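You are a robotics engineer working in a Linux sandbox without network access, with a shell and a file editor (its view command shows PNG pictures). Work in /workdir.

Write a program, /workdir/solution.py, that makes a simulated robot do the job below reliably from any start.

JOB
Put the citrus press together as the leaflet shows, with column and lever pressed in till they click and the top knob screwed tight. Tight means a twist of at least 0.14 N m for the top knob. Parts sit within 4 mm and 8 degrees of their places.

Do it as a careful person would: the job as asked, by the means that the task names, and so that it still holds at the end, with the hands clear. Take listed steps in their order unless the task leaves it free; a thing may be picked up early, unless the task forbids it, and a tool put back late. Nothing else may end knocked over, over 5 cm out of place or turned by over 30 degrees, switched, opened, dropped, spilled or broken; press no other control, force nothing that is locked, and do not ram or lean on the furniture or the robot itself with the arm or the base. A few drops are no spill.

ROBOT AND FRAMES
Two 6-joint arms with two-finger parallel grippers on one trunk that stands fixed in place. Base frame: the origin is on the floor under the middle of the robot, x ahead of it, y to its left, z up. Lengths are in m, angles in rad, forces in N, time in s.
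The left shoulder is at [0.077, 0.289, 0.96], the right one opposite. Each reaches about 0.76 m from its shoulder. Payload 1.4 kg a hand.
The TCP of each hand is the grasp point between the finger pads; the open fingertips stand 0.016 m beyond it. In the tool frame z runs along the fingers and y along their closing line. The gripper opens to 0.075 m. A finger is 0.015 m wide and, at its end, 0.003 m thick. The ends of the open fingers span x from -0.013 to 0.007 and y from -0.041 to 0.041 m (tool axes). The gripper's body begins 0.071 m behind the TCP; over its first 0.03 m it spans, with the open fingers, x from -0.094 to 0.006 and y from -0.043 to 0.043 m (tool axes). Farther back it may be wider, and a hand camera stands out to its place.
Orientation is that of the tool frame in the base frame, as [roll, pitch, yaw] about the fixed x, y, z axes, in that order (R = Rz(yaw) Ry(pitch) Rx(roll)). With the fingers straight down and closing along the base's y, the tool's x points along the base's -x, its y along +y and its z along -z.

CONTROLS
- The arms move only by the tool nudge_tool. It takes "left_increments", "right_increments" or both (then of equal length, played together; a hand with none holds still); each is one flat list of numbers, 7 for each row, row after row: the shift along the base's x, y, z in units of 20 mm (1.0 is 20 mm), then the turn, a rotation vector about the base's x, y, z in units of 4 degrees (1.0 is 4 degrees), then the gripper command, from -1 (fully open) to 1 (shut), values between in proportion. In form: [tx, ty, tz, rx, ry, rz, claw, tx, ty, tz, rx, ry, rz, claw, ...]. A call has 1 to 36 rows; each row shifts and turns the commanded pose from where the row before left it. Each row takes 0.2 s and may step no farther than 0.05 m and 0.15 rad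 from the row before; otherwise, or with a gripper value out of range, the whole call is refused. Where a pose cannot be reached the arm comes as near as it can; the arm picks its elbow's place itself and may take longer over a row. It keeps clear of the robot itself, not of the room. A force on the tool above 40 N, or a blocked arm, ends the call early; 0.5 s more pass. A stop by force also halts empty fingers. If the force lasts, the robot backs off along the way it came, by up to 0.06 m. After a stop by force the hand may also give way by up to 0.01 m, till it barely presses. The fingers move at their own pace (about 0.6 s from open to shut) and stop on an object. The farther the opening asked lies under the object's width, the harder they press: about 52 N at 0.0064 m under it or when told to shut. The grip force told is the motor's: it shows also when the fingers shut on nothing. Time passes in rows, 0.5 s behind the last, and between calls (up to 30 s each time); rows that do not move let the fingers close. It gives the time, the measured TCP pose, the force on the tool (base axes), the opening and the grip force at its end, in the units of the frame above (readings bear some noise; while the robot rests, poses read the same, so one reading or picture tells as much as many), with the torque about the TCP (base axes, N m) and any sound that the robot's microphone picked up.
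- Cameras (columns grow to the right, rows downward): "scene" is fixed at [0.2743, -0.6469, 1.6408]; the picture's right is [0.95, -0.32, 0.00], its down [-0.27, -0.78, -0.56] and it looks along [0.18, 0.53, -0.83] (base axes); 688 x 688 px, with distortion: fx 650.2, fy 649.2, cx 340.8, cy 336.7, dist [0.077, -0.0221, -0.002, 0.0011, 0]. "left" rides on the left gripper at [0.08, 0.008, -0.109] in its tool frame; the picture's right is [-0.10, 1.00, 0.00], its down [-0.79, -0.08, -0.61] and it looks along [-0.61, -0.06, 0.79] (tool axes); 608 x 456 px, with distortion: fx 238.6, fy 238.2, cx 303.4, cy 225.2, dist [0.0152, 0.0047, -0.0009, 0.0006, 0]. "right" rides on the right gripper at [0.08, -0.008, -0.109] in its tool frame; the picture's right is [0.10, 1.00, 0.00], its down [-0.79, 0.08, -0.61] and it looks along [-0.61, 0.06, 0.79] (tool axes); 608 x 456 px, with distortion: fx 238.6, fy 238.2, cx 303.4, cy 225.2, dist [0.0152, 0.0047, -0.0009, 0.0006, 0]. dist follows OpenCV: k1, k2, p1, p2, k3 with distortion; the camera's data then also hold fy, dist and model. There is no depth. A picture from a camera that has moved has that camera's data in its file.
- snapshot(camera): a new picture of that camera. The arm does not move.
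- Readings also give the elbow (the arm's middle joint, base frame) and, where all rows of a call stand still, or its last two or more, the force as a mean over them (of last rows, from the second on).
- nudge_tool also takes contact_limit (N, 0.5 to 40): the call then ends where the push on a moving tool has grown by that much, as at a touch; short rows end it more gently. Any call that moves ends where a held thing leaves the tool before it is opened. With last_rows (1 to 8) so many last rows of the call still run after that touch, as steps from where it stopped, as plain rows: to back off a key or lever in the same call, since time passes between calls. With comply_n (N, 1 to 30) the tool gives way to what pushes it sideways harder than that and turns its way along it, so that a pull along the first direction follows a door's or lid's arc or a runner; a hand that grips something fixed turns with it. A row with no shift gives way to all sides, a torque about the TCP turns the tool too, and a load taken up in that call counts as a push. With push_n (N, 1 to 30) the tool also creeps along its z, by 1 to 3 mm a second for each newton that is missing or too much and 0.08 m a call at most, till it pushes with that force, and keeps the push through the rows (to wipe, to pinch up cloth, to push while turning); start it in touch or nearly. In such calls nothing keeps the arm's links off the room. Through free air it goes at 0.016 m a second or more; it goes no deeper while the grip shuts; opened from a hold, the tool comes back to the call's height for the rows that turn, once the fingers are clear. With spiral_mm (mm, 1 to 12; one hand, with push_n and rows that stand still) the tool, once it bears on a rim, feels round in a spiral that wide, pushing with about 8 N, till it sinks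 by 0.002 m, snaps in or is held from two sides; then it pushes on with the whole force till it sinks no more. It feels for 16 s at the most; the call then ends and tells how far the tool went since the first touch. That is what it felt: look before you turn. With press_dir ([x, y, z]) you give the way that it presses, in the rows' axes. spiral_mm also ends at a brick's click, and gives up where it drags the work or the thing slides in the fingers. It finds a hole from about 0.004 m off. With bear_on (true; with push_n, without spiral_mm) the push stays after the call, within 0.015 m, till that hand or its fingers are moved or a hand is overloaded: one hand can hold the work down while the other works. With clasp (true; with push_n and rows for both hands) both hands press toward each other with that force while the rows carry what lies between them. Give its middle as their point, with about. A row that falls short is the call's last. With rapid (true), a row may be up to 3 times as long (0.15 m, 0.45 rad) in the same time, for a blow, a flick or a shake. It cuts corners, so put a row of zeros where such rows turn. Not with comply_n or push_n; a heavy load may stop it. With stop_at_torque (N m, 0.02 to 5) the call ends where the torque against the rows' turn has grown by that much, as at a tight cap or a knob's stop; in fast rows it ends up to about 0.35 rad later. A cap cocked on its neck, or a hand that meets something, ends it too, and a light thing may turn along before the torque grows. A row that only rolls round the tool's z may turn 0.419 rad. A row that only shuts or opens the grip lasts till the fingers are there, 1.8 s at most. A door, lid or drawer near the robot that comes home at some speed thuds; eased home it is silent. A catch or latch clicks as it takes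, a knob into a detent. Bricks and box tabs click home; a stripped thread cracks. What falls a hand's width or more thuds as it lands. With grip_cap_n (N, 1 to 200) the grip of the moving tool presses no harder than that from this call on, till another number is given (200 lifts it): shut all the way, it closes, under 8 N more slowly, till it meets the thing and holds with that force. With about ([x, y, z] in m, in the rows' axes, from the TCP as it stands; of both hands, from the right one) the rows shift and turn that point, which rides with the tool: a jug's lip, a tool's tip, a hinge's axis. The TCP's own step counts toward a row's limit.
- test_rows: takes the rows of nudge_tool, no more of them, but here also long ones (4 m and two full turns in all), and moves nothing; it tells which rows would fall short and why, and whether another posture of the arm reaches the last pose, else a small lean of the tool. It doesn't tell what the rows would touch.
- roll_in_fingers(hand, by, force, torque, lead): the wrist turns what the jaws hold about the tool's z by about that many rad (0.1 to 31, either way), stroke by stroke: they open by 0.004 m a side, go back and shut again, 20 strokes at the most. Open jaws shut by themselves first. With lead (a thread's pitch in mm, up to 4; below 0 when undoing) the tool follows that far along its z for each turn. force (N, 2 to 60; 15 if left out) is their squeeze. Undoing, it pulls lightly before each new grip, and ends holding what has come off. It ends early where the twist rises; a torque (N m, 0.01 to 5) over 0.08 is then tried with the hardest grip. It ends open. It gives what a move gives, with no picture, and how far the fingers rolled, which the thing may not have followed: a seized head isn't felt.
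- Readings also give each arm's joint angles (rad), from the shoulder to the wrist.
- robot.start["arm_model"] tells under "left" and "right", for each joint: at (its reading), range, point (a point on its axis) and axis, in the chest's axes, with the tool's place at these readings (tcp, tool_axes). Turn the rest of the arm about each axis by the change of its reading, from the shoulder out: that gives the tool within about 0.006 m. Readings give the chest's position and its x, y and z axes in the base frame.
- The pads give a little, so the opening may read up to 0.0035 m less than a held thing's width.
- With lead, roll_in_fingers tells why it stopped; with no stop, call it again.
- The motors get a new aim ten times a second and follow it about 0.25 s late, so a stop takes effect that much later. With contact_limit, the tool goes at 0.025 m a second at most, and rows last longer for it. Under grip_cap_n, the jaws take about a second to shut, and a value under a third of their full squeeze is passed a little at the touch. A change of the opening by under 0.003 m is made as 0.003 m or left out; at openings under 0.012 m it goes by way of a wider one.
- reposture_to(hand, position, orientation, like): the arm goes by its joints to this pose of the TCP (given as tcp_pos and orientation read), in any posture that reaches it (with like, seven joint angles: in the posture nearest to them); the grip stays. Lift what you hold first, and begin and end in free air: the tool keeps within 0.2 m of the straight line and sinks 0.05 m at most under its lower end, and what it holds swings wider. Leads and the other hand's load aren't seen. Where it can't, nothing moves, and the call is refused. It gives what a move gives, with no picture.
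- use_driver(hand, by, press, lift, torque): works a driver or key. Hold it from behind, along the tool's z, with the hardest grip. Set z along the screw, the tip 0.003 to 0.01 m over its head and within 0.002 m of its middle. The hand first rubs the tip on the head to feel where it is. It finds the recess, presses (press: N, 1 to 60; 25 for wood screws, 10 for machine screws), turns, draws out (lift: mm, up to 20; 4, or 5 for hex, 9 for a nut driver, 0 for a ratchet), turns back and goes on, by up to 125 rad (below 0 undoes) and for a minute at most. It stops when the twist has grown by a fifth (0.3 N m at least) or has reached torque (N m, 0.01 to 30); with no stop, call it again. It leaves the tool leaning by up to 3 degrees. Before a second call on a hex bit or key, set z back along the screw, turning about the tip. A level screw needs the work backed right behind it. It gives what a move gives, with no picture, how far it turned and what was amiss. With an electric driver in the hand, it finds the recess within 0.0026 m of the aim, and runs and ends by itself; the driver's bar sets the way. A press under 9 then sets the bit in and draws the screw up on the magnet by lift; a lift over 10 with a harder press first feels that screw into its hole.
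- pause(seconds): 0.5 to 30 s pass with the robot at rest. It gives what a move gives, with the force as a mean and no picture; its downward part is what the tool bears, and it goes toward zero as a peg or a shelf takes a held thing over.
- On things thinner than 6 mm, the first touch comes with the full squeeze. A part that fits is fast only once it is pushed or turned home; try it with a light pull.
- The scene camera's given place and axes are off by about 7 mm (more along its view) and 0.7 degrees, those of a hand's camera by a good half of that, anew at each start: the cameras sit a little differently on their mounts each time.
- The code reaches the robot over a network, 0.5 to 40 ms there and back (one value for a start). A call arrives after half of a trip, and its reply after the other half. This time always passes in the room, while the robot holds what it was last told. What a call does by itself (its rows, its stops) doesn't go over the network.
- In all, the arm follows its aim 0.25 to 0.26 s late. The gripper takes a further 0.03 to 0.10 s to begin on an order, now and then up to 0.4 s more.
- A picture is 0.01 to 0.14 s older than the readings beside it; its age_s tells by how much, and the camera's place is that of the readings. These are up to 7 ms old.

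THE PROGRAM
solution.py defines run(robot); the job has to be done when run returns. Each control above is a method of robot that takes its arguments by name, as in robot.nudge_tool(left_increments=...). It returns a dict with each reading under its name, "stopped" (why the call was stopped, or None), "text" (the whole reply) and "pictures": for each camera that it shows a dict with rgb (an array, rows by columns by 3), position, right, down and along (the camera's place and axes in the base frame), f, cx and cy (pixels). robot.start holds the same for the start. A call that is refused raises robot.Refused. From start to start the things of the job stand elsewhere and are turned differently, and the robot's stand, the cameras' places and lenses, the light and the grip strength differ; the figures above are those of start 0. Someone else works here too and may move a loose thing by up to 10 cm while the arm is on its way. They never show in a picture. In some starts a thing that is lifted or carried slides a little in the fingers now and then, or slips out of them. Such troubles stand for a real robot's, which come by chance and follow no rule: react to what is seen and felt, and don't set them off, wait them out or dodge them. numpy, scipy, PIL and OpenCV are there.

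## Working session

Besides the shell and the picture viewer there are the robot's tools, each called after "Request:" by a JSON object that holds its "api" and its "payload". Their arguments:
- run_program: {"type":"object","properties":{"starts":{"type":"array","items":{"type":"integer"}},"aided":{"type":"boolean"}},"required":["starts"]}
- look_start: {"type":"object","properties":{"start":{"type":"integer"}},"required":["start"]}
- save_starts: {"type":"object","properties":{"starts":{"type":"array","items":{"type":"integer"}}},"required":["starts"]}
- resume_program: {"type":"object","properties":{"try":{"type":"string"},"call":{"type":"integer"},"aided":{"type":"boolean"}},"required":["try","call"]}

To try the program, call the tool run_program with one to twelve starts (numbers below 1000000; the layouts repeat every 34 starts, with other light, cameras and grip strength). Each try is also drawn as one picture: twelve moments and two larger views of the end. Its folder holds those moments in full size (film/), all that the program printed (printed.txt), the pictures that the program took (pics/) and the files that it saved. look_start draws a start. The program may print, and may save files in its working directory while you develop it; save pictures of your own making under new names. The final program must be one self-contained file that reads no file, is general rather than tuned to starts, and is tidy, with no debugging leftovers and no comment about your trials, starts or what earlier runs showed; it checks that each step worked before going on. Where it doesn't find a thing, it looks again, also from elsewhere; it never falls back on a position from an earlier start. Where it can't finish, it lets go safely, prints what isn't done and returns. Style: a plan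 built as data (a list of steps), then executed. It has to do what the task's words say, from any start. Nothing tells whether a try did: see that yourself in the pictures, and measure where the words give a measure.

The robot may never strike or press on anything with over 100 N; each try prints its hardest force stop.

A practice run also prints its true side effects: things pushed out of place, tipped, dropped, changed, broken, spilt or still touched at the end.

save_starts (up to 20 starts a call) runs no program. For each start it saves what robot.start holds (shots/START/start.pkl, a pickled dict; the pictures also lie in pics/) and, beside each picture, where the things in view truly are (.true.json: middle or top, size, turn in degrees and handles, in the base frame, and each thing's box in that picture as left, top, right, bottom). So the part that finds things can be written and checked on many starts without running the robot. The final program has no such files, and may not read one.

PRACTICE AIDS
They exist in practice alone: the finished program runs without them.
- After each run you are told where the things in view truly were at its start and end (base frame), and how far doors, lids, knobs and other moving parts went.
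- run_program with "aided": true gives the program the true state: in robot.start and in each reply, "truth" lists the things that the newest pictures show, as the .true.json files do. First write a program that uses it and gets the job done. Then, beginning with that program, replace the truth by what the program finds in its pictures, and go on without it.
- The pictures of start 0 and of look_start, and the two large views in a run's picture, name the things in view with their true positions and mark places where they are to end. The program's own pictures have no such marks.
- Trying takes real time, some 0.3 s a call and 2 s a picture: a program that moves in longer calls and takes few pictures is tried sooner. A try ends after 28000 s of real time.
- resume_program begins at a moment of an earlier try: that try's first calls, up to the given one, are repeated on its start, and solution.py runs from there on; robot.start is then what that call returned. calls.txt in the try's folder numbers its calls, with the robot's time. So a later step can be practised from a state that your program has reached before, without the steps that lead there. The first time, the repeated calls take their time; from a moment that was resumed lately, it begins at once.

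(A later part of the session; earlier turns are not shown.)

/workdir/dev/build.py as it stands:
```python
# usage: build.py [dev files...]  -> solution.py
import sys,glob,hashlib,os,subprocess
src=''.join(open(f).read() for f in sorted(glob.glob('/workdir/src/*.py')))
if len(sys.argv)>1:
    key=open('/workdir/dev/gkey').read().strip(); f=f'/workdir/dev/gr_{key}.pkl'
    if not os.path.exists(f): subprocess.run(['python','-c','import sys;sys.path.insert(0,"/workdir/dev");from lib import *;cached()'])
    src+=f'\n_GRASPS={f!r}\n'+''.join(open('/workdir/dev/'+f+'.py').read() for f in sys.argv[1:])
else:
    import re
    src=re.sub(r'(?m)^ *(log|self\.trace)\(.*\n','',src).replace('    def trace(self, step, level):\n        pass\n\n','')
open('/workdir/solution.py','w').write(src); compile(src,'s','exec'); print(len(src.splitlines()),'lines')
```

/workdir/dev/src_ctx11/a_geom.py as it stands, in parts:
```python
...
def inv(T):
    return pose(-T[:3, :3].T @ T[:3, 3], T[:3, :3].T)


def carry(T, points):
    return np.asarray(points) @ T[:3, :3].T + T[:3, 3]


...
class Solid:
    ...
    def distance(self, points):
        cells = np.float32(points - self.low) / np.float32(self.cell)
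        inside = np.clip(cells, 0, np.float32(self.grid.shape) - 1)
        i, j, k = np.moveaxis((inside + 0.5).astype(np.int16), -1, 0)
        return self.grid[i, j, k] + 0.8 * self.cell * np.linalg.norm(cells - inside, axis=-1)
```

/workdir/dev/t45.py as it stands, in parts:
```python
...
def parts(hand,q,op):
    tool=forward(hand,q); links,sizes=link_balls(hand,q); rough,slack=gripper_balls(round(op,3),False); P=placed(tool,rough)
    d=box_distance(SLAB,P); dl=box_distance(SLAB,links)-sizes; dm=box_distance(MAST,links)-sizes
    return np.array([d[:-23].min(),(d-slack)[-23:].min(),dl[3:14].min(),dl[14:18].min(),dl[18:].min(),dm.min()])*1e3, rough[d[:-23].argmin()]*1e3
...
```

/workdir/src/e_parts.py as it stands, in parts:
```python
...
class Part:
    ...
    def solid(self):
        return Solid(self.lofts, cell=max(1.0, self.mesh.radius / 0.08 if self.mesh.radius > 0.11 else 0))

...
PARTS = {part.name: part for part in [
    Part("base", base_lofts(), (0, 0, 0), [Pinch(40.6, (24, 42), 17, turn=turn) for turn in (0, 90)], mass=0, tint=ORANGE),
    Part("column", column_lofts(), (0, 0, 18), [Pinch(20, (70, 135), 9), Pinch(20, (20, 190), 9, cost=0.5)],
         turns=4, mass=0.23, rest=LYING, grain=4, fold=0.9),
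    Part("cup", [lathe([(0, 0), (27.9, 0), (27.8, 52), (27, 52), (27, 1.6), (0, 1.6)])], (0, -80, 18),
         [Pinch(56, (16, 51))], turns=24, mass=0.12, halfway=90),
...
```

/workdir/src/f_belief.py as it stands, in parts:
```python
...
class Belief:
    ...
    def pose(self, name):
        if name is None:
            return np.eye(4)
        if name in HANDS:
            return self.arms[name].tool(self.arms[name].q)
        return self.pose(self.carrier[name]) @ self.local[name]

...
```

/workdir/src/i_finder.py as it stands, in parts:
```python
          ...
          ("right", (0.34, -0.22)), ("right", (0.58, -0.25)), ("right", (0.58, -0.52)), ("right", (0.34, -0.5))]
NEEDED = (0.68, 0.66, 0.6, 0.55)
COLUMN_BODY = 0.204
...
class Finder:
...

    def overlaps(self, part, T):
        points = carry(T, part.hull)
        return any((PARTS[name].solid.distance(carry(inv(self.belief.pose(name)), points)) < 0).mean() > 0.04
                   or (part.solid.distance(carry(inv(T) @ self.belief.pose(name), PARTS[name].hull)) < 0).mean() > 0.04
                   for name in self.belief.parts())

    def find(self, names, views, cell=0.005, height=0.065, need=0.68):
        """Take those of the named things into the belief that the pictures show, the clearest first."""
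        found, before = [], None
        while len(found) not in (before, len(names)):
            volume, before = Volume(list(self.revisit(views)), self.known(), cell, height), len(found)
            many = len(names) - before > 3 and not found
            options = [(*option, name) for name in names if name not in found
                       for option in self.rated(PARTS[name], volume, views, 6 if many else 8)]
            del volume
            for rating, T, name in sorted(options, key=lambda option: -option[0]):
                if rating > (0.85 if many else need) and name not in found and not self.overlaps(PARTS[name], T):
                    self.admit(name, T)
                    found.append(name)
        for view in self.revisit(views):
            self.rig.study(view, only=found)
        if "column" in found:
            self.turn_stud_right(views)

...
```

```bash
cd /workdir; python - <<'E'
p='src/i_finder.py'; s=open(p).read()
s=s.replace("NEEDED = (0.68, 0.66, 0.6, 0.55)","NEEDED = (0.68, 0.66, 0.57, 0.52)")
old=s[s.index("    def overlaps(self, part, T):"):s.index("    def find(self, names")]
new='''    def overlaps(self, part, T):
        """Whether the part, at that pose, would be where a known thing is."""
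        def clash(one, other, between):
            apart = np.linalg.norm(carry(between, one.mesh.centre) - other.mesh.centre)
            return (apart < 0.4 * min(one.mesh.radius, other.mesh.radius, 0.04)
                    or (other.solid.distance(carry(between, one.hull)) < 0).mean() > 0.04)

        return any(clash(part, PARTS[name], inv(self.belief.pose(name)) @ T) or clash(PARTS[name], part, inv(T) @ self.belief.pose(name))
                   for name in self.belief.parts())

'''
s=s.replace(old,new)
open(p,'w').write(s)
E
cd dev; python ff.py ../runs/057_start553/find_1051.pkl cup 727 -215 768 | grep -v cand; python ff.py ../runs/057_start553/find_1066.pkl cup 727 -215 768 | grep -v cand; cd ..; rm dev/stop; python dev/build.py hook
```

```text
['cup'] ['scene', 'left', 'right', 'right']
table at spot 1
0.68 [ 727.02 -220.93  767.74] [-0.42 -0.91 -0.  ] -122 False
0.61 [ 727.7  -221.29  767.74] [-0.42 -0.91 -0.  ] 58 False
0.56 [ 726.45 -219.15  767.03] [-0.43 -0.9  -0.  ] -122 False
0.50 [ 726.84 -220.14  769.09] [-0.48 -0.88 -0.01] 58 False
0.31 [ 720. -220.  766.] [-0.  0. -1.] 180 False
0.30 [ 720. -220.  766.] [0. 0. 1.] 0 False
['cup', 'spring'] ['scene', 'left', 'right', 'right']
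table at spot 1
0.64 [ 726.21 -218.93  767.74] [-0.42 -0.91 -0.  ] -124 False
0.52 [ 727.25 -217.77  764.56] [-0.43 -0.9  -0.  ] -122 False
0.35 [280. 425. 766.] [0. 0. 1.] 0 False
0.35 [635.  30. 766.] [0. 0. 1.] 0 False
0.31 [645.  30. 766.] [-0.  0. -1.] 180 False
0.30 [ 720. -240.  766.] [-0.  0. -1.] 180 False
2820 lines
```

Request:
{"api": "run_program", "payload": {"starts": [1009,1010,1011,1012,1013,1014,1015,1016]}}

```text
start 1009: the program ran to its end; ended at 1088 s after 596 calls; force stops 0; side effects: none; picture: runs/058_start1009/film.png
truly, at the start (base frame, m): press base middle [0.43, -0.183, 0.762], turned -95.0 degrees; juice cup middle [0.386, -0.572, 0.766], turned -38.0 degrees; square spacer middle [0.573, -0.127, 0.76], turned 83.0 degrees; ring arm middle [0.392, 0.046, 0.753], turned 87.0 degrees; juice funnel middle [0.319, -0.363, 0.761], turned -108.0 degrees; strainer cone middle [0.454, -0.355, 0.76], turned 86.0 degrees; return spring middle [0.513, 0.019, 0.764], turned -73.0 degrees; press head middle [0.244, -0.189, 0.762], turned -19.0 degrees; rubber buffer middle [0.574, 0.093, 0.748], turned -55.0 degrees; square column middle [0.279, 0.052, 0.75], turned 85.0 degrees; top knob middle [0.567, -0.275, 0.752], turned -94.0 degrees; press lever middle [0.561, -0.397, 0.751], turned -166.0 degrees
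truly, at the end (base frame, m): press base middle [0.429, -0.183, 0.762], turned -96.0 degrees; juice cup middle [0.403, -0.18, 0.784], turned 22.0 degrees; square spacer middle [0.485, -0.188, 0.805], turned 85.0 degrees; ring arm middle [0.433, -0.184, 0.838], turned -95.0 degrees; juice funnel middle [0.404, -0.18, 0.837], turned -148.0 degrees; strainer cone middle [0.404, -0.18, 0.866], turned 95.0 degrees; return spring middle [0.485, -0.188, 0.876], turned -111.0 degrees; press head middle [0.437, -0.191, 0.922], turned -95.0 degrees; rubber buffer middle [0.484, -0.188, 0.953], turned -94.0 degrees; square column middle [0.484, -0.188, 0.866], turned -5.0 degrees; top knob middle [0.484, -0.188, 0.974], turned -126.0 degrees; press lever middle [0.48, -0.226, 0.983], turned 41.0 degrees
funnel: the funnel is not where it was

start 1010: the program ran to its end; ended at 988 s after 543 calls; force stops 0; side effects: none; picture: runs/058_start1010/film.png
truly, at the start (base frame, m): press base middle [0.435, -0.16, 0.762], turned -70.0 degrees; juice cup middle [0.527, -0.34, 0.766], turned 134.0 degrees; square spacer middle [0.588, -0.16, 0.76], turned 68.0 degrees; ring arm middle [0.443, 0.189, 0.753], turned -126.0 degrees; juice funnel middle [0.302, -0.349, 0.761], turned -16.0 degrees; strainer cone middle [0.267, -0.489, 0.76], turned 44.0 degrees; return spring middle [0.517, 0.036, 0.764], turned 87.0 degrees; press head middle [0.425, -0.562, 0.762], turned 34.0 degrees; rubber buffer middle [0.579, -0.002, 0.748], turned 125.0 degrees; square column middle [0.255, 0.041, 0.75], turned 73.0 degrees; top knob middle [0.634, -0.508, 0.752], turned -90.0 degrees; press lever middle [0.409, -0.347, 0.751], turned -177.0 degrees
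truly, at the end (base frame, m): press base middle [0.435, -0.16, 0.762], turned -70.0 degrees; juice cup middle [0.411, -0.168, 0.784], turned 177.0 degrees; square spacer middle [0.487, -0.14, 0.805], turned 20.0 degrees; ring arm middle [0.439, -0.158, 0.837], turned -70.0 degrees; juice funnel middle [0.41, -0.169, 0.837], turned -12.0 degrees; strainer cone middle [0.41, -0.169, 0.866], turned 140.0 degrees; return spring middle [0.487, -0.141, 0.876], turned 76.0 degrees; press head middle [0.446, -0.164, 0.922], turned -70.0 degrees; rubber buffer middle [0.487, -0.141, 0.953], turned 110.0 degrees; square column middle [0.487, -0.141, 0.866], turned -70.0 degrees; top knob middle [0.487, -0.141, 0.974], turned -54.0 degrees; press lever middle [0.499, -0.177, 0.983], turned 12.0 degrees
cup: the cup is not where it was

start 1011: the program ran to its end; ended at 1054 s after 571 calls; force stops 0; side effects: none; picture: runs/058_start1011/film.png
truly, at the start (base frame, m): press base middle [0.405, -0.028, 0.762], turned -78.0 degrees; juice cup middle [0.235, 0.02, 0.766], turned 165.0 degrees; square spacer middle [0.566, -0.063, 0.76], turned -66.0 degrees; ring arm middle [0.506, 0.358, 0.753], turned 123.0 degrees; juice funnel middle [0.28, -0.265, 0.761], turned -168.0 degrees; strainer cone middle [0.269, -0.381, 0.76], turned 10.0 degrees; return spring middle [0.414, -0.189, 0.764], turned 95.0 degrees; press head middle [0.402, -0.337, 0.762], turned 1.0 degrees; rubber buffer middle [0.494, 0.144, 0.748], turned 64.0 degrees; square column middle [0.277, 0.251, 0.75], turned 111.0 degrees; top knob middle [0.377, 0.134, 0.752], turned 46.0 degrees; press lever middle [0.557, -0.3, 0.751], turned -167.0 degrees
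truly, at the end (base frame, m): press base middle [0.405, -0.028, 0.762], turned -78.0 degrees; juice cup middle [0.38, -0.032, 0.784], turned -173.0 degrees; square spacer middle [0.459, -0.016, 0.805], turned -77.0 degrees; ring arm middle [0.409, -0.028, 0.837], turned -77.0 degrees; juice funnel middle [0.38, -0.035, 0.837], turned -170.0 degrees; strainer cone middle [0.38, -0.035, 0.866], turned -34.0 degrees; return spring middle [0.459, -0.016, 0.877], turned 95.0 degrees; press head middle [0.415, -0.035, 0.922], turned -77.0 degrees; rubber buffer middle [0.459, -0.017, 0.954], turned 13.0 degrees; square column middle [0.459, -0.017, 0.866], turned -77.0 degrees; top knob middle [0.459, -0.017, 0.974], turned 29.0 degrees; press lever middle [0.466, -0.055, 0.983], turned 64.0 degrees

start 1012: the program ran to its end; ended at 979 s after 522 calls; force stops 0; side effects: none; picture: runs/058_start1012/film.png
truly, at the start (base frame, m): press base middle [0.388, -0.151, 0.762], turned -96.0 degrees; juice cup middle [0.262, -0.444, 0.766], turned -175.0 degrees; square spacer middle [0.37, -0.033, 0.76], turned -89.0 degrees; ring arm middle [0.386, 0.088, 0.753], turned 65.0 degrees; juice funnel middle [0.344, -0.312, 0.761], turned -15.0 degrees; strainer cone middle [0.63, -0.455, 0.76], turned 86.0 degrees; return spring middle [0.506, 0.0, 0.764], turned 79.0 degrees; press head middle [0.364, -0.5, 0.762], turned 10.0 degrees; rubber buffer middle [0.523, 0.138, 0.748], turned 114.0 degrees; square column middle [0.257, 0.057, 0.75], turned 86.0 degrees; top knob middle [0.605, -0.143, 0.752], turned -72.0 degrees; press lever middle [0.509, -0.406, 0.751], turned -166.0 degrees
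truly, at the end (base frame, m): press base middle [0.388, -0.151, 0.762], turned -96.0 degrees; juice cup middle [0.361, -0.149, 0.784], turned -47.0 degrees; square spacer middle [0.443, -0.156, 0.805], turned -95.0 degrees; ring arm middle [0.391, -0.152, 0.837], turned -95.0 degrees; juice funnel middle [0.363, -0.15, 0.837], turned 16.0 degrees; strainer cone middle [0.363, -0.151, 0.866], turned 95.0 degrees; return spring middle [0.442, -0.156, 0.876], turned 55.0 degrees; press head middle [0.395, -0.16, 0.922], turned -95.0 degrees; rubber buffer middle [0.442, -0.156, 0.954], turned 85.0 degrees; square column middle [0.442, -0.156, 0.866], turned -95.0 degrees; top knob middle [0.442, -0.156, 0.974], turned -102.0 degrees; press lever middle [0.438, -0.195, 0.983], turned -12.0 degrees; mint bottle middle [0.49, 0.605, 0.81], turned -55.0 degrees

start 1013: the program ran to its end; ended at 1020 s after 563 calls; force stops 0; side effects: none; picture: runs/058_start1013/film.png
truly, at the start (base frame, m): press base middle [0.489, -0.041, 0.762], turned -95.0 degrees; juice cup middle [0.412, -0.26, 0.766], turned -169.0 degrees; square spacer middle [0.465, 0.135, 0.76], turned -168.0 degrees; ring arm middle [0.582, 0.25, 0.753], turned 35.0 degrees; juice funnel middle [0.311, -0.214, 0.761], turned 3.0 degrees; strainer cone middle [0.322, -0.371, 0.76], turned 136.0 degrees; return spring middle [0.616, -0.18, 0.764], turned 71.0 degrees; press head middle [0.464, -0.423, 0.762], turned -161.0 degrees; rubber buffer middle [0.547, 0.113, 0.748], turned 68.0 degrees; square column middle [0.314, 0.103, 0.75], turned 90.0 degrees; top knob middle [0.673, -0.273, 0.752], turned -174.0 degrees; press lever middle [0.562, -0.406, 0.751],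 turned 177.0 degrees
truly, at the end (base frame, m): press base middle [0.489, -0.041, 0.762], turned -95.0 degrees; juice cup middle [0.463, -0.038, 0.784], turned -151.0 degrees; square spacer middle [0.544, -0.045, 0.805], turned 175.0 degrees; ring arm middle [0.493, -0.041, 0.837], turned -95.0 degrees; juice funnel middle [0.464, -0.037, 0.837], turned 25.0 degrees; strainer cone middle [0.463, -0.037, 0.866], turned -170.0 degrees; return spring middle [0.544, -0.045, 0.876], turned 58.0 degrees; press head middle [0.497, -0.048, 0.922], turned -95.0 degrees; rubber buffer middle [0.544, -0.045, 0.953], turned 85.0 degrees; square column middle [0.544, -0.045, 0.866], turned -5.0 degrees; top knob middle [0.544, -0.045, 0.974], turned -162.0 degrees; press lever middle [0.539, -0.083, 0.983], turned 35.0 degrees

start 1014: the program ran to its end; ended at 1260 s after 576 calls; force stops 0; side effects: none; picture: runs/058_start1014/film.png
truly, at the start (base frame, m): press base middle [0.53, -0.17, 0.762], turned -90.0 degrees; juice cup middle [0.54, -0.291, 0.766], turned 157.0 degrees; square spacer middle [0.44, 0.004, 0.76], turned 29.0 degrees; ring arm middle [0.454, 0.12, 0.753], turned 128.0 degrees; juice funnel middle [0.344, -0.239, 0.761], turned -107.0 degrees; strainer cone middle [0.324, -0.406, 0.76], turned 31.0 degrees; return spring middle [0.671, 0.067, 0.764], turned 76.0 degrees; press head middle [0.471, -0.431, 0.762], turned 36.0 degrees; rubber buffer middle [0.708, -0.149, 0.748], turned -9.0 degrees; square column middle [0.337, 0.065, 0.75], turned 86.0 degrees; top knob middle [0.62, -0.066, 0.752], turned -68.0 degrees; press lever middle [0.654, -0.402, 0.751], turned -177.0 degrees
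truly, at the end (base frame, m): press base middle [0.53, -0.17, 0.762], turned -90.0 degrees; juice cup middle [0.504, -0.17, 0.784], turned 166.0 degrees; square spacer middle [0.585, -0.171, 0.805], turned 0.0 degrees; ring arm middle [0.534, -0.171, 0.837], turned -90.0 degrees; juice funnel middle [0.505, -0.171, 0.837], turned -84.0 degrees; strainer cone middle [0.505, -0.17, 0.866], turned 63.0 degrees; return spring middle [0.586, -0.17, 0.877], turned 42.0 degrees; press head middle [0.538, -0.178, 0.922], turned -90.0 degrees; rubber buffer middle [0.71, -0.153, 0.748], turned -3.0 degrees; square column middle [0.585, -0.17, 0.866], turned 0.0 degrees; top knob middle [0.62, -0.066, 0.752], turned -68.0 degrees; press lever middle [0.383, -0.093, 0.751], turned 114.0 degrees
funnel: the funnel slipped out of the fingers
head: stopped in row 29 (right hand): the held thing left the tool; the commanded pose is now the measured one
buffer: no way to get at the buffer
buffer: no way to get at the buffer
buffer: no way to get at the buffer
buffer: no way to get at the buffer
buffer: no way to get at the buffer
buffer: no way to get at the buffer
buffer: no way to get at the buffer
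buffer: no way to get at the buffer
buffer: no way to get at the buffer
buffer: no way to get at the buffer
buffer: no way to get at the buffer
buffer: no way to get at the buffer
Stopped: the buffer gives too much trouble. Not mounted: buffer, knob, lever.

start 1015: the program ran to its end; ended at 1339 s after 734 calls; force stops 0; side effects: none; picture: runs/058_start1015/film.png
truly, at the start (base frame, m): press base middle [0.626, -0.04, 0.762], turned -109.0 degrees; juice cup middle [0.476, -0.304, 0.766], turned -53.0 degrees; square spacer middle [0.392, 0.097, 0.76], turned -41.0 degrees; ring arm middle [0.543, 0.205, 0.753], turned -151.0 degrees; juice funnel middle [0.427, -0.187, 0.761], turned 119.0 degrees; strainer cone middle [0.463, -0.413, 0.76], turned 111.0 degrees; return spring middle [0.439, -0.048, 0.764], turned 38.0 degrees; press head middle [0.544, -0.557, 0.762], turned -52.0 degrees; rubber buffer middle [0.662, 0.149, 0.748], turned 143.0 degrees; square column middle [0.442, 0.17, 0.75], turned 89.0 degrees; top knob middle [0.566, -0.29, 0.752], turned -2.0 degrees; press lever middle [0.692, -0.405, 0.751], turned 154.0 degrees
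truly, at the end (base frame, m): press base middle [0.607, -0.046, 0.762], turned -109.0 degrees; juice cup middle [0.582, -0.037, 0.784], turned -25.0 degrees; square spacer middle [0.659, -0.063, 0.805], turned 160.0 degrees; ring arm middle [0.611, -0.045, 0.837], turned -111.0 degrees; juice funnel middle [0.584, -0.036, 0.837], turned 141.0 degrees; strainer cone middle [0.584, -0.036, 0.866], turned 122.0 degrees; return spring middle [0.659, -0.063, 0.876], turned 39.0 degrees; press head middle [0.612, -0.054, 0.922], turned -111.0 degrees; rubber buffer middle [0.659, -0.063, 0.953], turned 159.0 degrees; square column middle [0.659, -0.063, 0.866], turned -21.0 degrees; top knob middle [0.659, -0.063, 0.974], turned 21.0 degrees; press lever middle [0.644, -0.099, 0.983], turned 90.0 degrees

start 1016: the program ran to its end; ended at 1259 s after 631 calls; force stops 0; side effects: none; picture: runs/058_start1016/film.png
truly, at the start (base frame, m): press base middle [0.455, -0.196, 0.762], turned -166.0 degrees; juice cup middle [0.291, -0.458, 0.766], turned 100.0 degrees; square spacer middle [0.372, 0.263, 0.76], turned -65.0 degrees; ring arm middle [0.289, -0.075, 0.753], turned -10.0 degrees; juice funnel middle [0.262, -0.223, 0.761], turned 105.0 degrees; strainer cone middle [0.288, -0.349, 0.76], turned 2.0 degrees; return spring middle [0.399, 0.164, 0.764], turned 93.0 degrees; press head middle [0.395, -0.45, 0.762], turned -1.0 degrees; rubber buffer middle [0.452, 0.054, 0.748], turned -63.0 degrees; square column middle [0.263, 0.141, 0.75], turned 76.0 degrees; top knob middle [0.532, -0.034, 0.752], turned 150.0 degrees; press lever middle [0.521, -0.401, 0.751], turned -157.0 degrees; press leaflet middle [0.763, -0.103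, 0.873], turned -90.0 degrees
truly, at the end (base frame, m): press base middle [0.456, -0.196, 0.762], turned -165.0 degrees; juice cup middle [0.45, -0.171, 0.784], turned 172.0 degrees; square spacer middle [0.47, -0.249, 0.805], turned -76.0 degrees; ring arm middle [0.458, -0.199, 0.837], turned -166.0 degrees; juice funnel middle [0.45, -0.17, 0.837], turned 128.0 degrees; strainer cone middle [0.451, -0.17, 0.866], turned 14.0 degrees; return spring middle [0.47, -0.249, 0.877], turned 51.0 degrees; press head middle [0.451, -0.206, 0.922], turned -166.0 degrees; rubber buffer middle [0.47, -0.249, 0.954], turned -76.0 degrees; square column middle [0.47, -0.249, 0.866], turned -76.0 degrees; top knob middle [0.47, -0.249, 0.974], turned 134.0 degrees; press lever middle [0.431, -0.257, 0.983], turned 36.0 degrees
strainer: the fingers did not close on the strainer
strainer: the strainer is not on its seat
```

```bash
cd /workdir; dev/sm 058 | cut -c1-140 | uniq | head -70; W=0 dev/lg 058_start1014 "===== head" 60; cat runs/058_start1014/log.txt | grep -n "by_table\|best" | head
```

```text
== 058_start1009 1088.1 END cpu 138 wall 1806 calls 596 MB 474
 367.5 SNAG the funnel is not where it was
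== 058_start1010  988.3 END cpu 130 wall 1712 calls 543 MB 471
 165.4 SNAG the cup is not where it was
== 058_start1011 1054.4 END cpu 137 wall 1737 calls 571 MB 492
 610.5 doubted knob
== 058_start1012  979.1 END cpu 121 wall 1630 calls 522 MB 507
 901.0 REPLY 472 {'stopped': 'stopped in row 32 (right hand): the held thing left the tool; the commanded pose is now the measured
== 058_start1013 1019.9 END cpu 111 wall 1745 calls 563 MB 437
== 058_start1014 1260.4 END cpu 357 wall 1685 calls 576 MB 434
 462.5 REPLY 270 {'stopped': 'stopped in row 5 (left hand): the held thing left the tool; the commanded pose is now the measured o
 465.2 SNAG the funnel slipped out of the fingers
 661.1 REPLY 387 {'stopped': 'stopped in row 29 (right hand): the held thing left the tool; the commanded pose is now the measured
 670.0 SNAG stopped in row 29 (right hand): the held thing left the tool; the commanded pose is now the measured one
 746.0 SNAG no way to get at the buffer
 798.0 SNAG no way to get at the buffer
 842.1 SNAG no way to get at the buffer
 883.0 SNAG no way to get at the buffer
 922.6 SNAG no way to get at the buffer
 966.6 SNAG no way to get at the buffer
1010.8 SNAG no way to get at the buffer
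1056.2 SNAG no way to get at the buffer
1103.2 SNAG no way to get at the buffer
1149.5 SNAG no way to get at the buffer
1193.9 SNAG no way to get at the buffer
1239.0 SNAG no way to get at the buffer
1239.0 STOPPED the buffer gives too much trouble
== 058_start1015 1338.7 END cpu 155 wall 2359 calls 734 MB 442
== 058_start1016 1258.9 END cpu 200 wall 2188 calls 631 MB 485
 196.8 doubted spring
 410.9 doubted spring
 468.6 SNAG the fingers did not close on the strainer
 544.4 SNAG the strainer is not on its seat
 627.8 doubted spring
 639.9 ===== head
 639.9 by_table head right cost 2.3 calls 0
 639.9 best head right skew 0 cost 2.3 final False w 16 at [ 0. -37. 30.] pick (-53, 0) place (-106, 0) [ 524.4 -329.6] calls 0
 657.2 settle True [-0.3 0.6 0.9 -0.1 0.1 0. ] bias [ 2. 3.8 -1.3 -0.3 -2.2 -2.1] calls 0
 658.6 settle True [-0.3 -0.2 0.3 -0.2 0.1 -0.1] bias [ 2. 3.8 -1.3 -0.3 -2.2 -2.1] calls 0
 661.1 take head opening 15.7 inhand [-0.1 1.7 0.6 0.1 0.4 -0.2] F [ 0.9 -0.4 -4.4] dz 13.9 calls 10
 661.1 by_table head right cost 1.9 calls 0
 661.1 best head right skew 0 cost 1.9 final False w 16 at [ -0.1 -35.3 30.6] pick (-53, 0) place (95, 0) [ 515. -447.] calls 0
 661.1 REPLY 387 {'stopped': 'stopped in row 29 (right hand): the held thing left the tool; the commanded pose is now the measured one'}
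 670.0 SNAG stopped in row 29 (right hand): the held thing left the tool; the commanded pose is now the measured one
 696.1 admit head [ 494.7 -386.4 762.5] up [0. 0. 1.] calls 0
 696.1 search done calls 0
 696.1 best head right skew 0 cost 0.8 final True w 16 at [ 0. -41. 30.] pick (-98, 35) place (1, 35) [ 588. -168.] calls 0
 711.2 settle True [-0.3 -0.2 0.9 0.1 -0.1 -0.1] bias [0. 0. 0. 0. 0. 0.] calls 0
 712.5 settle True [-0. -0.8 1.2 -0.1 -0.2 -0. ] bias [0. 0. 0. 0. 0. 0.] calls 0
 715.0 take head opening 15.7 inhand [-0. -0.1 -1.1 0.2 0. -0. ] F [ 0.3 1.2 -4.2] dz 15.7 calls 9
 715.0 best head right skew 0 cost 0.0 final True w 16 at [ -0. -41.1 28.9] pick (-98, 35) place (1, 35) [ 588. -168.] calls 0
 730.8 watch True [-36.9 215.3 27.2] calls 1
 732.6 settle True [-0.2 0. 0.8 -0.2 -0.1 -0.1] bias [ 0.8 -2.2 2.7 -8.9 -5.8 1.3] calls 2
 733.7 z 61 off [-0.2 -0.2 63.4 -0.1 -0. -0. ] F [ 1.5 0.5 -1.4] push 0
 734.7 z 56 off [-0.9 -1.1 60.5 -0.2 0.2 -0. ] F [-0.3 -0.3 -2.1] push 2
 735.6 z 56 off [-0.1 -1.1 57.1 -0.3 0.1 -0.1] F [ 0.7 0.2 -2.4] push 3
 737.4 z 56 off [-0.6 -0.2 48.9 -0.4 0.6 -0.3] F [ 1. -0.5 -2.2] push 3
 738.7 z 25 off [ 0.2 -0.3 26.3 -0.1 0.1 -0.3] F [ 2. 0.4 -2.7] push 0
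 740.1 z 0 off [ 0.1 0.1 4.3 -0. -0.1 -0.3] F [-1.2 0.3 -2.2] push 0
 741.0 z 0 off [ 0.2 -0.9 0.3 -0.3 0.3 -0.3] F [1.9 1.1 0.7] push 4
 744.4 z 0 off [ 0.7 -0.1 0.2 -0.3 -1.4 -0.2] F 
 744.4 DONE head off [ 0.7 -0.1 0.2 -0.3 -1.4 -0.2]
 746.0 CHECKPOINT fit head 431
 746.0 ===== buffer
 746.0 SHOVE None
 746.0 SNAG no way to get at the buffer
 798.0 admit buffer [ 712.7 -149.8 748. ] up [0. 0. 1.] calls 0
 798.0 search done calls 0
 798.0 SHOVE None
 798.0 SNAG no way to get at the buffer
 842.1 admit buffer [ 712.8 -149.6 748. ] up [0. 0. 1.] calls 0
 842.1 search done calls 0
 842.1 SHOVE None
 842.1 SNAG no way to get at the buffer
 883.0 admit buffer [ 712.8 -149.5 748. ] up [0. 0. 1.] calls 0
 883.0 search done calls 0
 883.0 SHOVE None
 883.0 SNAG no way to get at the buffer
 922.6 admit buffer [ 712.8 -149.5 748. ] up [0. 0. 1.] calls 0
 922.6 search done calls 0
 922.6 SHOVE None
 922.6 SNAG no way to get at the buffer
 966.6 admit buffer [ 713. -149.6 748. ] up [0. 0. 1.] calls 0
 966.6 search done calls 0
 966.6 SHOVE None
 966.6 SNAG no way to get at the buffer
1010.8 admit buffer [ 712.7 -149.6 748. ] up [0. 0. 1.] calls 0
1010.8 search done calls 0
1010.8 SHOVE None
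1010.8 SNAG no way to get at the buffer
1056.2 admit buffer [ 712.9 -149.4 748. ] up [0. 0. 1.] calls 0
1056.2 search done calls 0
1056.2 SHOVE None
1056.2 SNAG no way to get at the buffer
24: 103.8 by_table buffer right cost 8.3 cpu 1.3 calls 0
25: 103.8 best buffer right skew 12 cost 8.3 final False w 34 at [-0.  19.5 20.5] pick (-8, 45) place (35, 45) [ 347.6 -119.3] cpu 3.9 calls 0
37: 142.7 by_table lever right cost 6.6 cpu 5.7 calls 0
38: 142.7 by_table lever right cost 8.5 cpu 2.7 calls 0
39: 142.7 best lever right skew 0 cost 6.6 final False w 10 at [-0. 12. 60.] pick (94, 0) place (25, 0) [449.5 -61.8] cpu 8.8 calls 0
46: 166.8 by_table lever right cost 3.4 cpu 5.2 calls 0
47: 166.8 best lever right skew 0 cost 3.4 final False w 10 at [-0.  12.5 59.9] pick (94, 0) place (25, 1) [449.5 -61.8] cpu 5.2 calls 0
54: 187.7 best column left skew 0 cost 1.1 final True w 20 at [ -0.   17.  105.5] pick (-94, -10) place (1, 80) [ 587.5 -168.1] cpu 0.5 calls 0
61: 204.7 best column left skew 0 cost 0.1 final True w 20 at [  0.   16.8 106. ] pick (-94, -10) place (1, 80) [ 587.5 -168.1] cpu 0.0 calls 0
97: 268.2 best cup right skew 0 cost 0.3 final True w 56 at [ 0. -4. 38.] pick (7, 40) place (16, 40) [ 505.6 -170.6] cpu 1.4 calls 0
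```

View /workdir/runs/058_start1014/film.png

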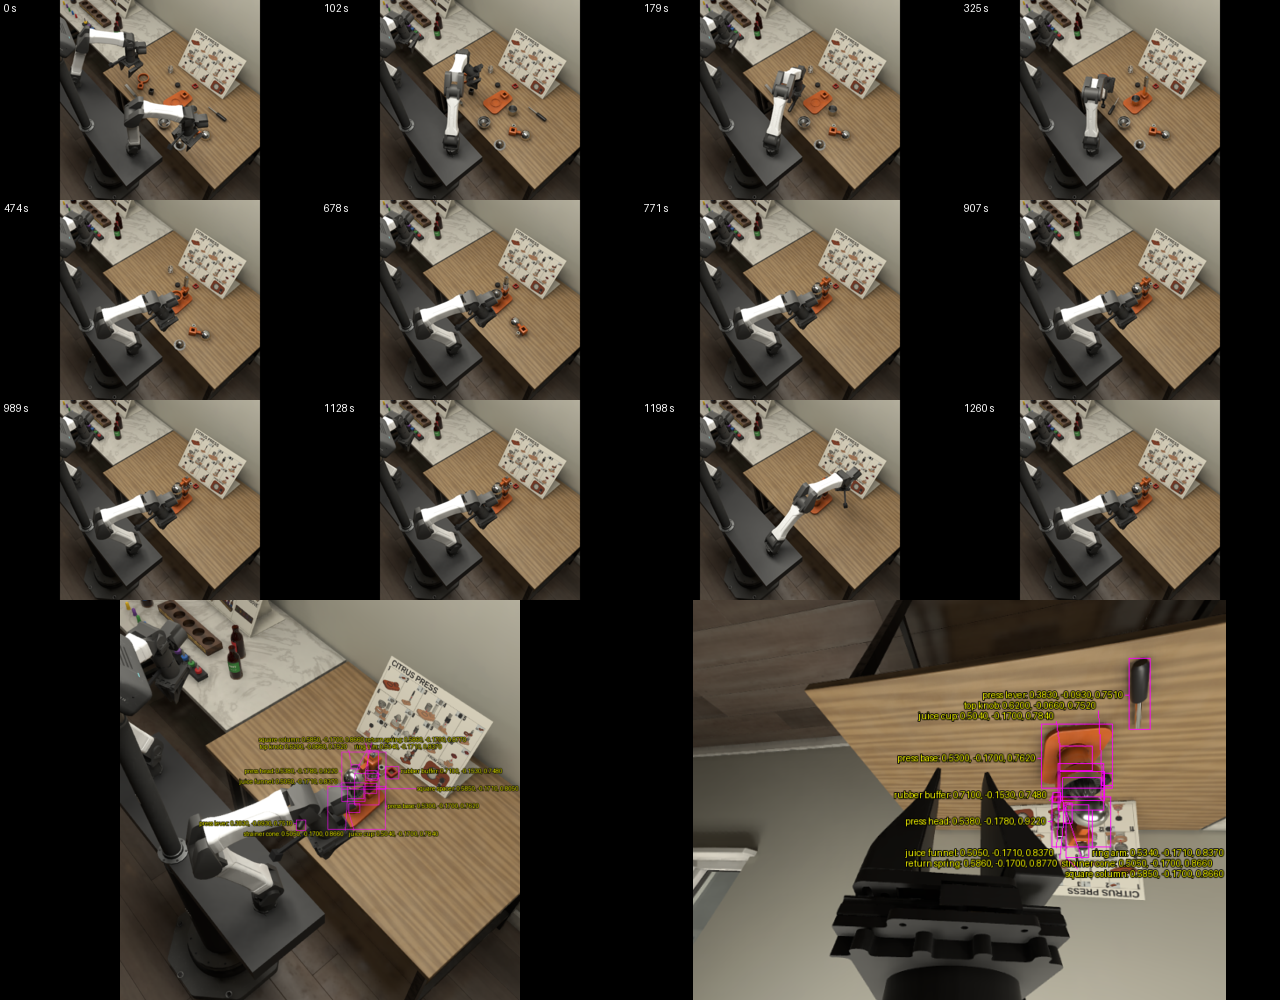

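```bash
cd /workdir; sed -n 20,55p runs/058_start1014/log.txt | tr -s ' ' | cut -c1-220; sed -n 1,45p runs/058_start1014/moves.txt | tail -28 | cut -c1-200
```

```text
 100.5 look 37 right lea:0.83/1.5 bas:0.77/1.4 fun:0.78/0.6 hea:0.62/0.4 spr:0.45/0.7 str:0.76/0.9 cup:0.73/0.6 kno:0.58/0.2 buf:0.79/0.3 lev:0.61/1.3
 102.1 CHECKPOINT survey base 38
 102.1 look 39 scene lea:0.69/2.2 bas:0.70/0.4 hea:0.56/0.5 fun:0.70/0.2 str:0.73/0.5 cup:0.69/0.3 spa:0.62/0.1 spr!:0.28/0.4 lev:0.57/0.6 kno:0.67/0.2 buf:0.74/0.1
 103.8 CHECKPOINT draw_near base 40
 103.8 by_table buffer right cost 8.3 cpu 1.3 calls 0
 103.8 best buffer right skew 12 cost 8.3 final False w 34 at [-0. 19.5 20.5] pick (-8, 45) place (35, 45) [ 347.6 -119.3] cpu 3.9 calls 0
 116.7 look 44 right lea:0.78/2.9 kno:0.38/4.3 bas:0.68/3.5 buf:0.90/0.1
 118.4 settle True [-0.5 -0.5 1.6 -0.1 0.1 0.1] bias [0. 0. 0. 0. 0. 0.] cpu 0.0 calls 0
 118.4 look 46 right lea:0.77/2.4 bas!:0.26/3.8 kno:0.46/2.6 buf:0.76/1.2
 121.3 settle True [ 0.9 -0.7 0. -0.1 -0.2 -0.2] bias [ 0.3 1.5 -2. -3.2 0. -0.7] cpu 0.0 calls 1
 124.8 look 50 right 
 126.6 look 52 right lea:0.71/3.2 kno:0.39/2.3 bas:0.66/2.6 buf:0.77/1.2
 126.6 take buffer opening 34.7 inhand [-2.5 -0.7 -2.9 0. -0.1 12.2] F [14.3 4.4 -2.8] dz 6.6 cpu 2.1 calls 12
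 134.0 look 55 right lea:0.71/3.5 bas:0.57/2.7 kno:0.47/0.5 buf:0.77/0.3 spr!:0.10/0.5
 136.6 settle True [ 1.1 -0.2 1.3 0.1 -0.1 -0.3] bias [ 1.2 6.8 -6.7 3.1 -1.7 0.6] cpu 0.0 calls 1
 141.2 look 62 right lea:0.73/2.5 bas:0.67/2.8 kno:0.49/0.9 spr:0.46/1.2 buf:0.85/1.2
 142.7 CHECKPOINT bring_near buffer 63
 142.7 by_table lever right cost 6.6 cpu 5.7 calls 0
 142.7 by_table lever right cost 8.5 cpu 2.7 calls 0
 142.7 best lever right skew 0 cost 6.6 final False w 10 at [-0. 12. 60.] pick (94, 0) place (25, 0) [449.5 -61.8] cpu 8.8 calls 0
 160.5 look 67 right lea:0.91/2.8 cup:0.67/2.3 lev:0.73/2.3 hea:0.49/2.9 bas:0.69/1.6 fun:0.48/1.0
 162.1 settle True [-1.5 0.8 0.4 -0.2 0.5 -0.2] bias [ 1.2 6.8 -6.7 3.1 -1.7 0.6] cpu 0.0 calls 0
 162.1 look 69 right lea:0.91/1.8 lev:0.81/1.5 cup:0.53/1.1 hea:0.53/1.9 bas:0.82/0.6
 163.5 settle True [-0.2 0.4 1.2 -0. 0.1 -0.1] bias [ 1.2 6.8 -6.7 3.1 -1.7 0.6] cpu 0.0 calls 0
 166.8 look 73 right lea!:0.69/5.5 cup:0.61/1.7 hea:0.50/2.7 lev:0.88/0.8 fun:0.54/2.1 bas:0.69/1.4
 166.8 take lever opening 9.0 inhand [-0. 0.5 -0.1 1.2 0.1 -0. ] F [ 1.2 0.2 -1. ] dz 13.9 cpu 1.3 calls 10
 166.8 by_table lever right cost 3.4 cpu 5.2 calls 0
 166.8 best lever right skew 0 cost 3.4 final False w 10 at [-0. 12.5 59.9] pick (94, 0) place (25, 1) [449.5 -61.8] cpu 5.2 calls 0
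 179.3 look 75 right bas:0.76/1.5 lea:0.98/0.3 col:0.70/2.1 rin:0.84/0.5 fun:0.73/1.6 lev:0.89/0.6 spa:0.93/0.4 cup!:0.06/0.2 buf:0.68/1.1
 181.9 settle True [-1.1 -0.6 -1.2 -0.5 0.4 -0. ] bias [ 1.7 5.6 -6.3 2.8 -3. 0.7] cpu 0.0 calls 1
 186.2 look 82 right lea:0.95/1.3 bas:0.74/1.7 col:0.70/1.8 rin:0.81/0.9 fun:0.76/0.5 cup:0.59/1.5 buf:0.80/0.8 spa:0.94/0.3 lev:0.74/1.0
 187.7 CHECKPOINT bring_near lever 83
 187.7 ===== column
 187.7 look 84 scene lea:0.69/1.4 bas:0.69/0.3 hea:0.57/0.4 fun:0.71/0.2 str:0.76/0.3 cup:0.67/0.7 lev:0.71/0.7 kno:0.68/0.1 col:0.62/0.4 spr!:0.25/0.6 buf:0.73/0.0
 187.7 best column left skew 0 cost 1.1 final True w 20 at [ -0. 17. 105.5] pick (-94, -10) place (1, 80) [ 587.5 -168.1] cpu 0.5 calls 0
 198.9 look 88 left rin:0.84/0.6 bas:0.78/0.9 spa:0.88/0.6 col:0.79/0.6 cup:0.72/0.7 kno:0.65/0.1 lev:0.40/0.5
30 30 l 17 [-0.851  1.026  0.593  1.209  0.443 -1.07 ] dq [-3.9  7.6 -2.3  7.   5.8 -6.4] F [ 0.   0.   0.2 -0.   0.  -0. ] op 75.1 
33 33 l 23 [ 0.345 -0.45   1.898  1.398  0.006 -0.002] dq [  7.3  -5.1   3.7   5.7 -10.8   5.8] F [ 1.3 -0.4  1.6  0.  -0.   0.1] op 75.1 
34 34 r 12 [ 0.151  0.149  1.836  0.718  0.17  -0.194] dq [ 2.5  8.  -3.9 -2.6  3.9 -0.1] F [ 0.2 -0.7  0.5 -0.   0.1  0. ] op 75.1 
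36 36 r 18 [ 0.711  0.707  1.131  1.341 -0.682  1.622] dq [ 2.5  1.9  3.   0.3 -5.9  4. ] F [-3.4 -4.8 -1.4  0.1  0.   0. ] op 75.1 
41 41 r 1 [ 0.711  0.707  1.13   1.339 -0.682  1.621] dq [ 2.5  2.   4.   2.2 -5.7  5.2] F [-1.1 -2.5 -0.7  0.  -0.   0. ] op 75.1 
42 42 r 14 [ 0.253  1.256  0.685  0.484 -0.131  0.231] dq [ -2.2   8.4 -15.    3.4   4.9  -0.4] F [-6.8 -2.6  0.6  0.   0.  -0. ] op 75.1 
45 45 r 3 [ 0.251  1.329  0.624  0.477 -0.132  0.238] dq [-2.2 11.6 -7.5 -7.2  0.6  5.6] F [-0.6  0.5  0.6  0.   0.1  0. ] op 75.1 
47 47 r 3 [ 0.252  1.375  0.638  0.424 -0.132  0.238] dq [ -1.1   8.3  -2.8 -10.2   2.2  -0.6] F [-2.5 -0.3  1.5  0.   0.   0. ] op 75.1 
48 48 r 1 [ 0.252  1.378  0.634  0.413 -0.135  0.237] dq [ 0.1  3.9  3.7 -5.8  5.2 -3.1] F [12.1  2.8 -2.9 -0.   0.1 -0. ] op 75.1 
49 49 r 1 [ 0.251  1.377  0.651  0.398 -0.13   0.233] dq [  1.1   5.2 -12.9   9.3   0.1   1.3] F [-6.8 -1.9 -0.1 -0.   0.  -0. ] op 34.7 
51 51 r 5 [ 0.249  1.302  0.6    0.518 -0.131  0.231] dq [ -0.2 -12.6   5.4  -5.4   4.2  -1.1] F [14.3  4.4 -2.8  0.   0.1 -0. ] op 34.7 
53 53 r 4 [ 0.224  1.291  0.643  0.467 -0.044  0.15 ] dq [-1.  -1.9  1.  -2.1  5.4 -4.4] F [-0.8  0.3 -0.4  0.  -0.  -0. ] op 34.7 
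56 56 r 4 [ 0.222  1.334  0.692  0.383 -0.034  0.149] dq [ -0.2  16.5 -18.9   5.4   1.1   1.6] F [-13.4  -3.2   2.9  -0.1  -0.1   0. ] op 34.7 
57 57 r 1 [ 0.224  1.353  0.674  0.394 -0.04   0.155] dq [ 1.7  5.7 -2.4 -1.6 -2.7  0.8] F [-2.1 -0.1  1.8 -0.   0.1  0. ] op 34.7 
58 58 r 3 [ 0.225  1.368  0.677  0.37  -0.039  0.154] dq [ 1.1 10.2 -0.5 -5.9  2.  -4.3] F [-11.4  -2.9   3.    0.   -0.1  -0. ] op 34.6 
59 59 r 1 [ 0.225  1.365  0.68   0.366 -0.039  0.153] dq [ 2.5 15.1 -8.1  4.3  0.5 -0.9] F [ 9.9  3.2 -0.9 -0.1  0.1 -0. ] op 34.6 
60 60 r 1 [ 0.226  1.372  0.667  0.374 -0.04   0.154] dq [ 1.2  7.9  4.5 -4.1  0.9 -2.2] F [-1.8  0.3  0.9  0.  -0.   0. ] op 48.6 
61 61 r 4 [ 0.227  1.127  0.953  0.326 -0.037  0.154] dq [  5.   -1.1 -13.4  25.1  -6.8   3.3] F [ 7.8  1.5 -1.7  0.  -0.   0. ] op 48.6 
64 64 r 1 [ 0.229  1.126  0.956  0.326 -0.042  0.155] dq [  2.9  -0.5 -16.5  26.1  -2.3   2.2] F [ 1.5  0.1 -0.8  0.  -0.1  0. ] op 33.7 
65 65 r 19 [-0.094  1.228  0.665  0.961  0.044 -1.619] dq [ -4.   12.9 -29.7  20.7   6.   -7.1] F [-2.1  0.8  0.8 -0.  -0.1 -0. ] op 33.7 
68 68 r 2 [-0.099  1.314  0.567  0.982  0.046 -1.623] dq [-4.  12.4 -5.7 -3.7  8.4 -6.8] F [ 0.3 -0.2  0.6 -0.   0.1 -0. ] op 33.7 
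70 70 r 3 [-0.1    1.371  0.548  0.945  0.046 -1.624] dq [-2.4 14.4 -8.1 -4.9  4.2 -5.9] F [-2.1  1.   2.5  0.   0.  -0. ] op 33.7 
71 71 r 1 [-0.1    1.372  0.546  0.943  0.045 -1.632] dq [-2.4 13.  -5.9 -3.   5.9  1.8] F [-1.9  0.2  1.8  0.   0.   0. ] op 9.0 
72 72 r 5 [-0.1    1.374  0.382  1.141  0.047 -1.631] dq [ -1.2 -11.3 -20.3 -10.7  -3.4  -3.4] F [ 1.2  0.2 -1.   0.1  0.  -0. ] op 9.0 
74 74 r 20 [0.526 0.821 1.412 0.952 0.022 0.2  ] dq [  3.2 -10.4  -1.7   2.6   4.4   2.6] F [ 0.8  0.2 -0.9  0.  -0.   0. ] op 9.0 
76 76 r 3 [0.533 0.875 1.433 0.875 0.02  0.206] dq [ 4.6  4.7 -6.1  2.1 -7.8  4.3] F [-3.6 -2.4  0.5  0.  -0.   0. ] op 9.0 
77 77 r 1 [0.536 0.886 1.43  0.875 0.012 0.209] dq [ 2.4 -1.  -0.3 -6.8 -1.8  1.9] F [-1.7 -1.2 -0.8  0.   0.1  0. ] op 9.0 
78 78 r 3 [0.536 0.894 1.428 0.869 0.014 0.209] dq [  0.2  10.3   9.2 -27.    5.2  -1.9] F [-2.5 -1.   2.3 -0.   0.1 -0. ] op 9.0 
```

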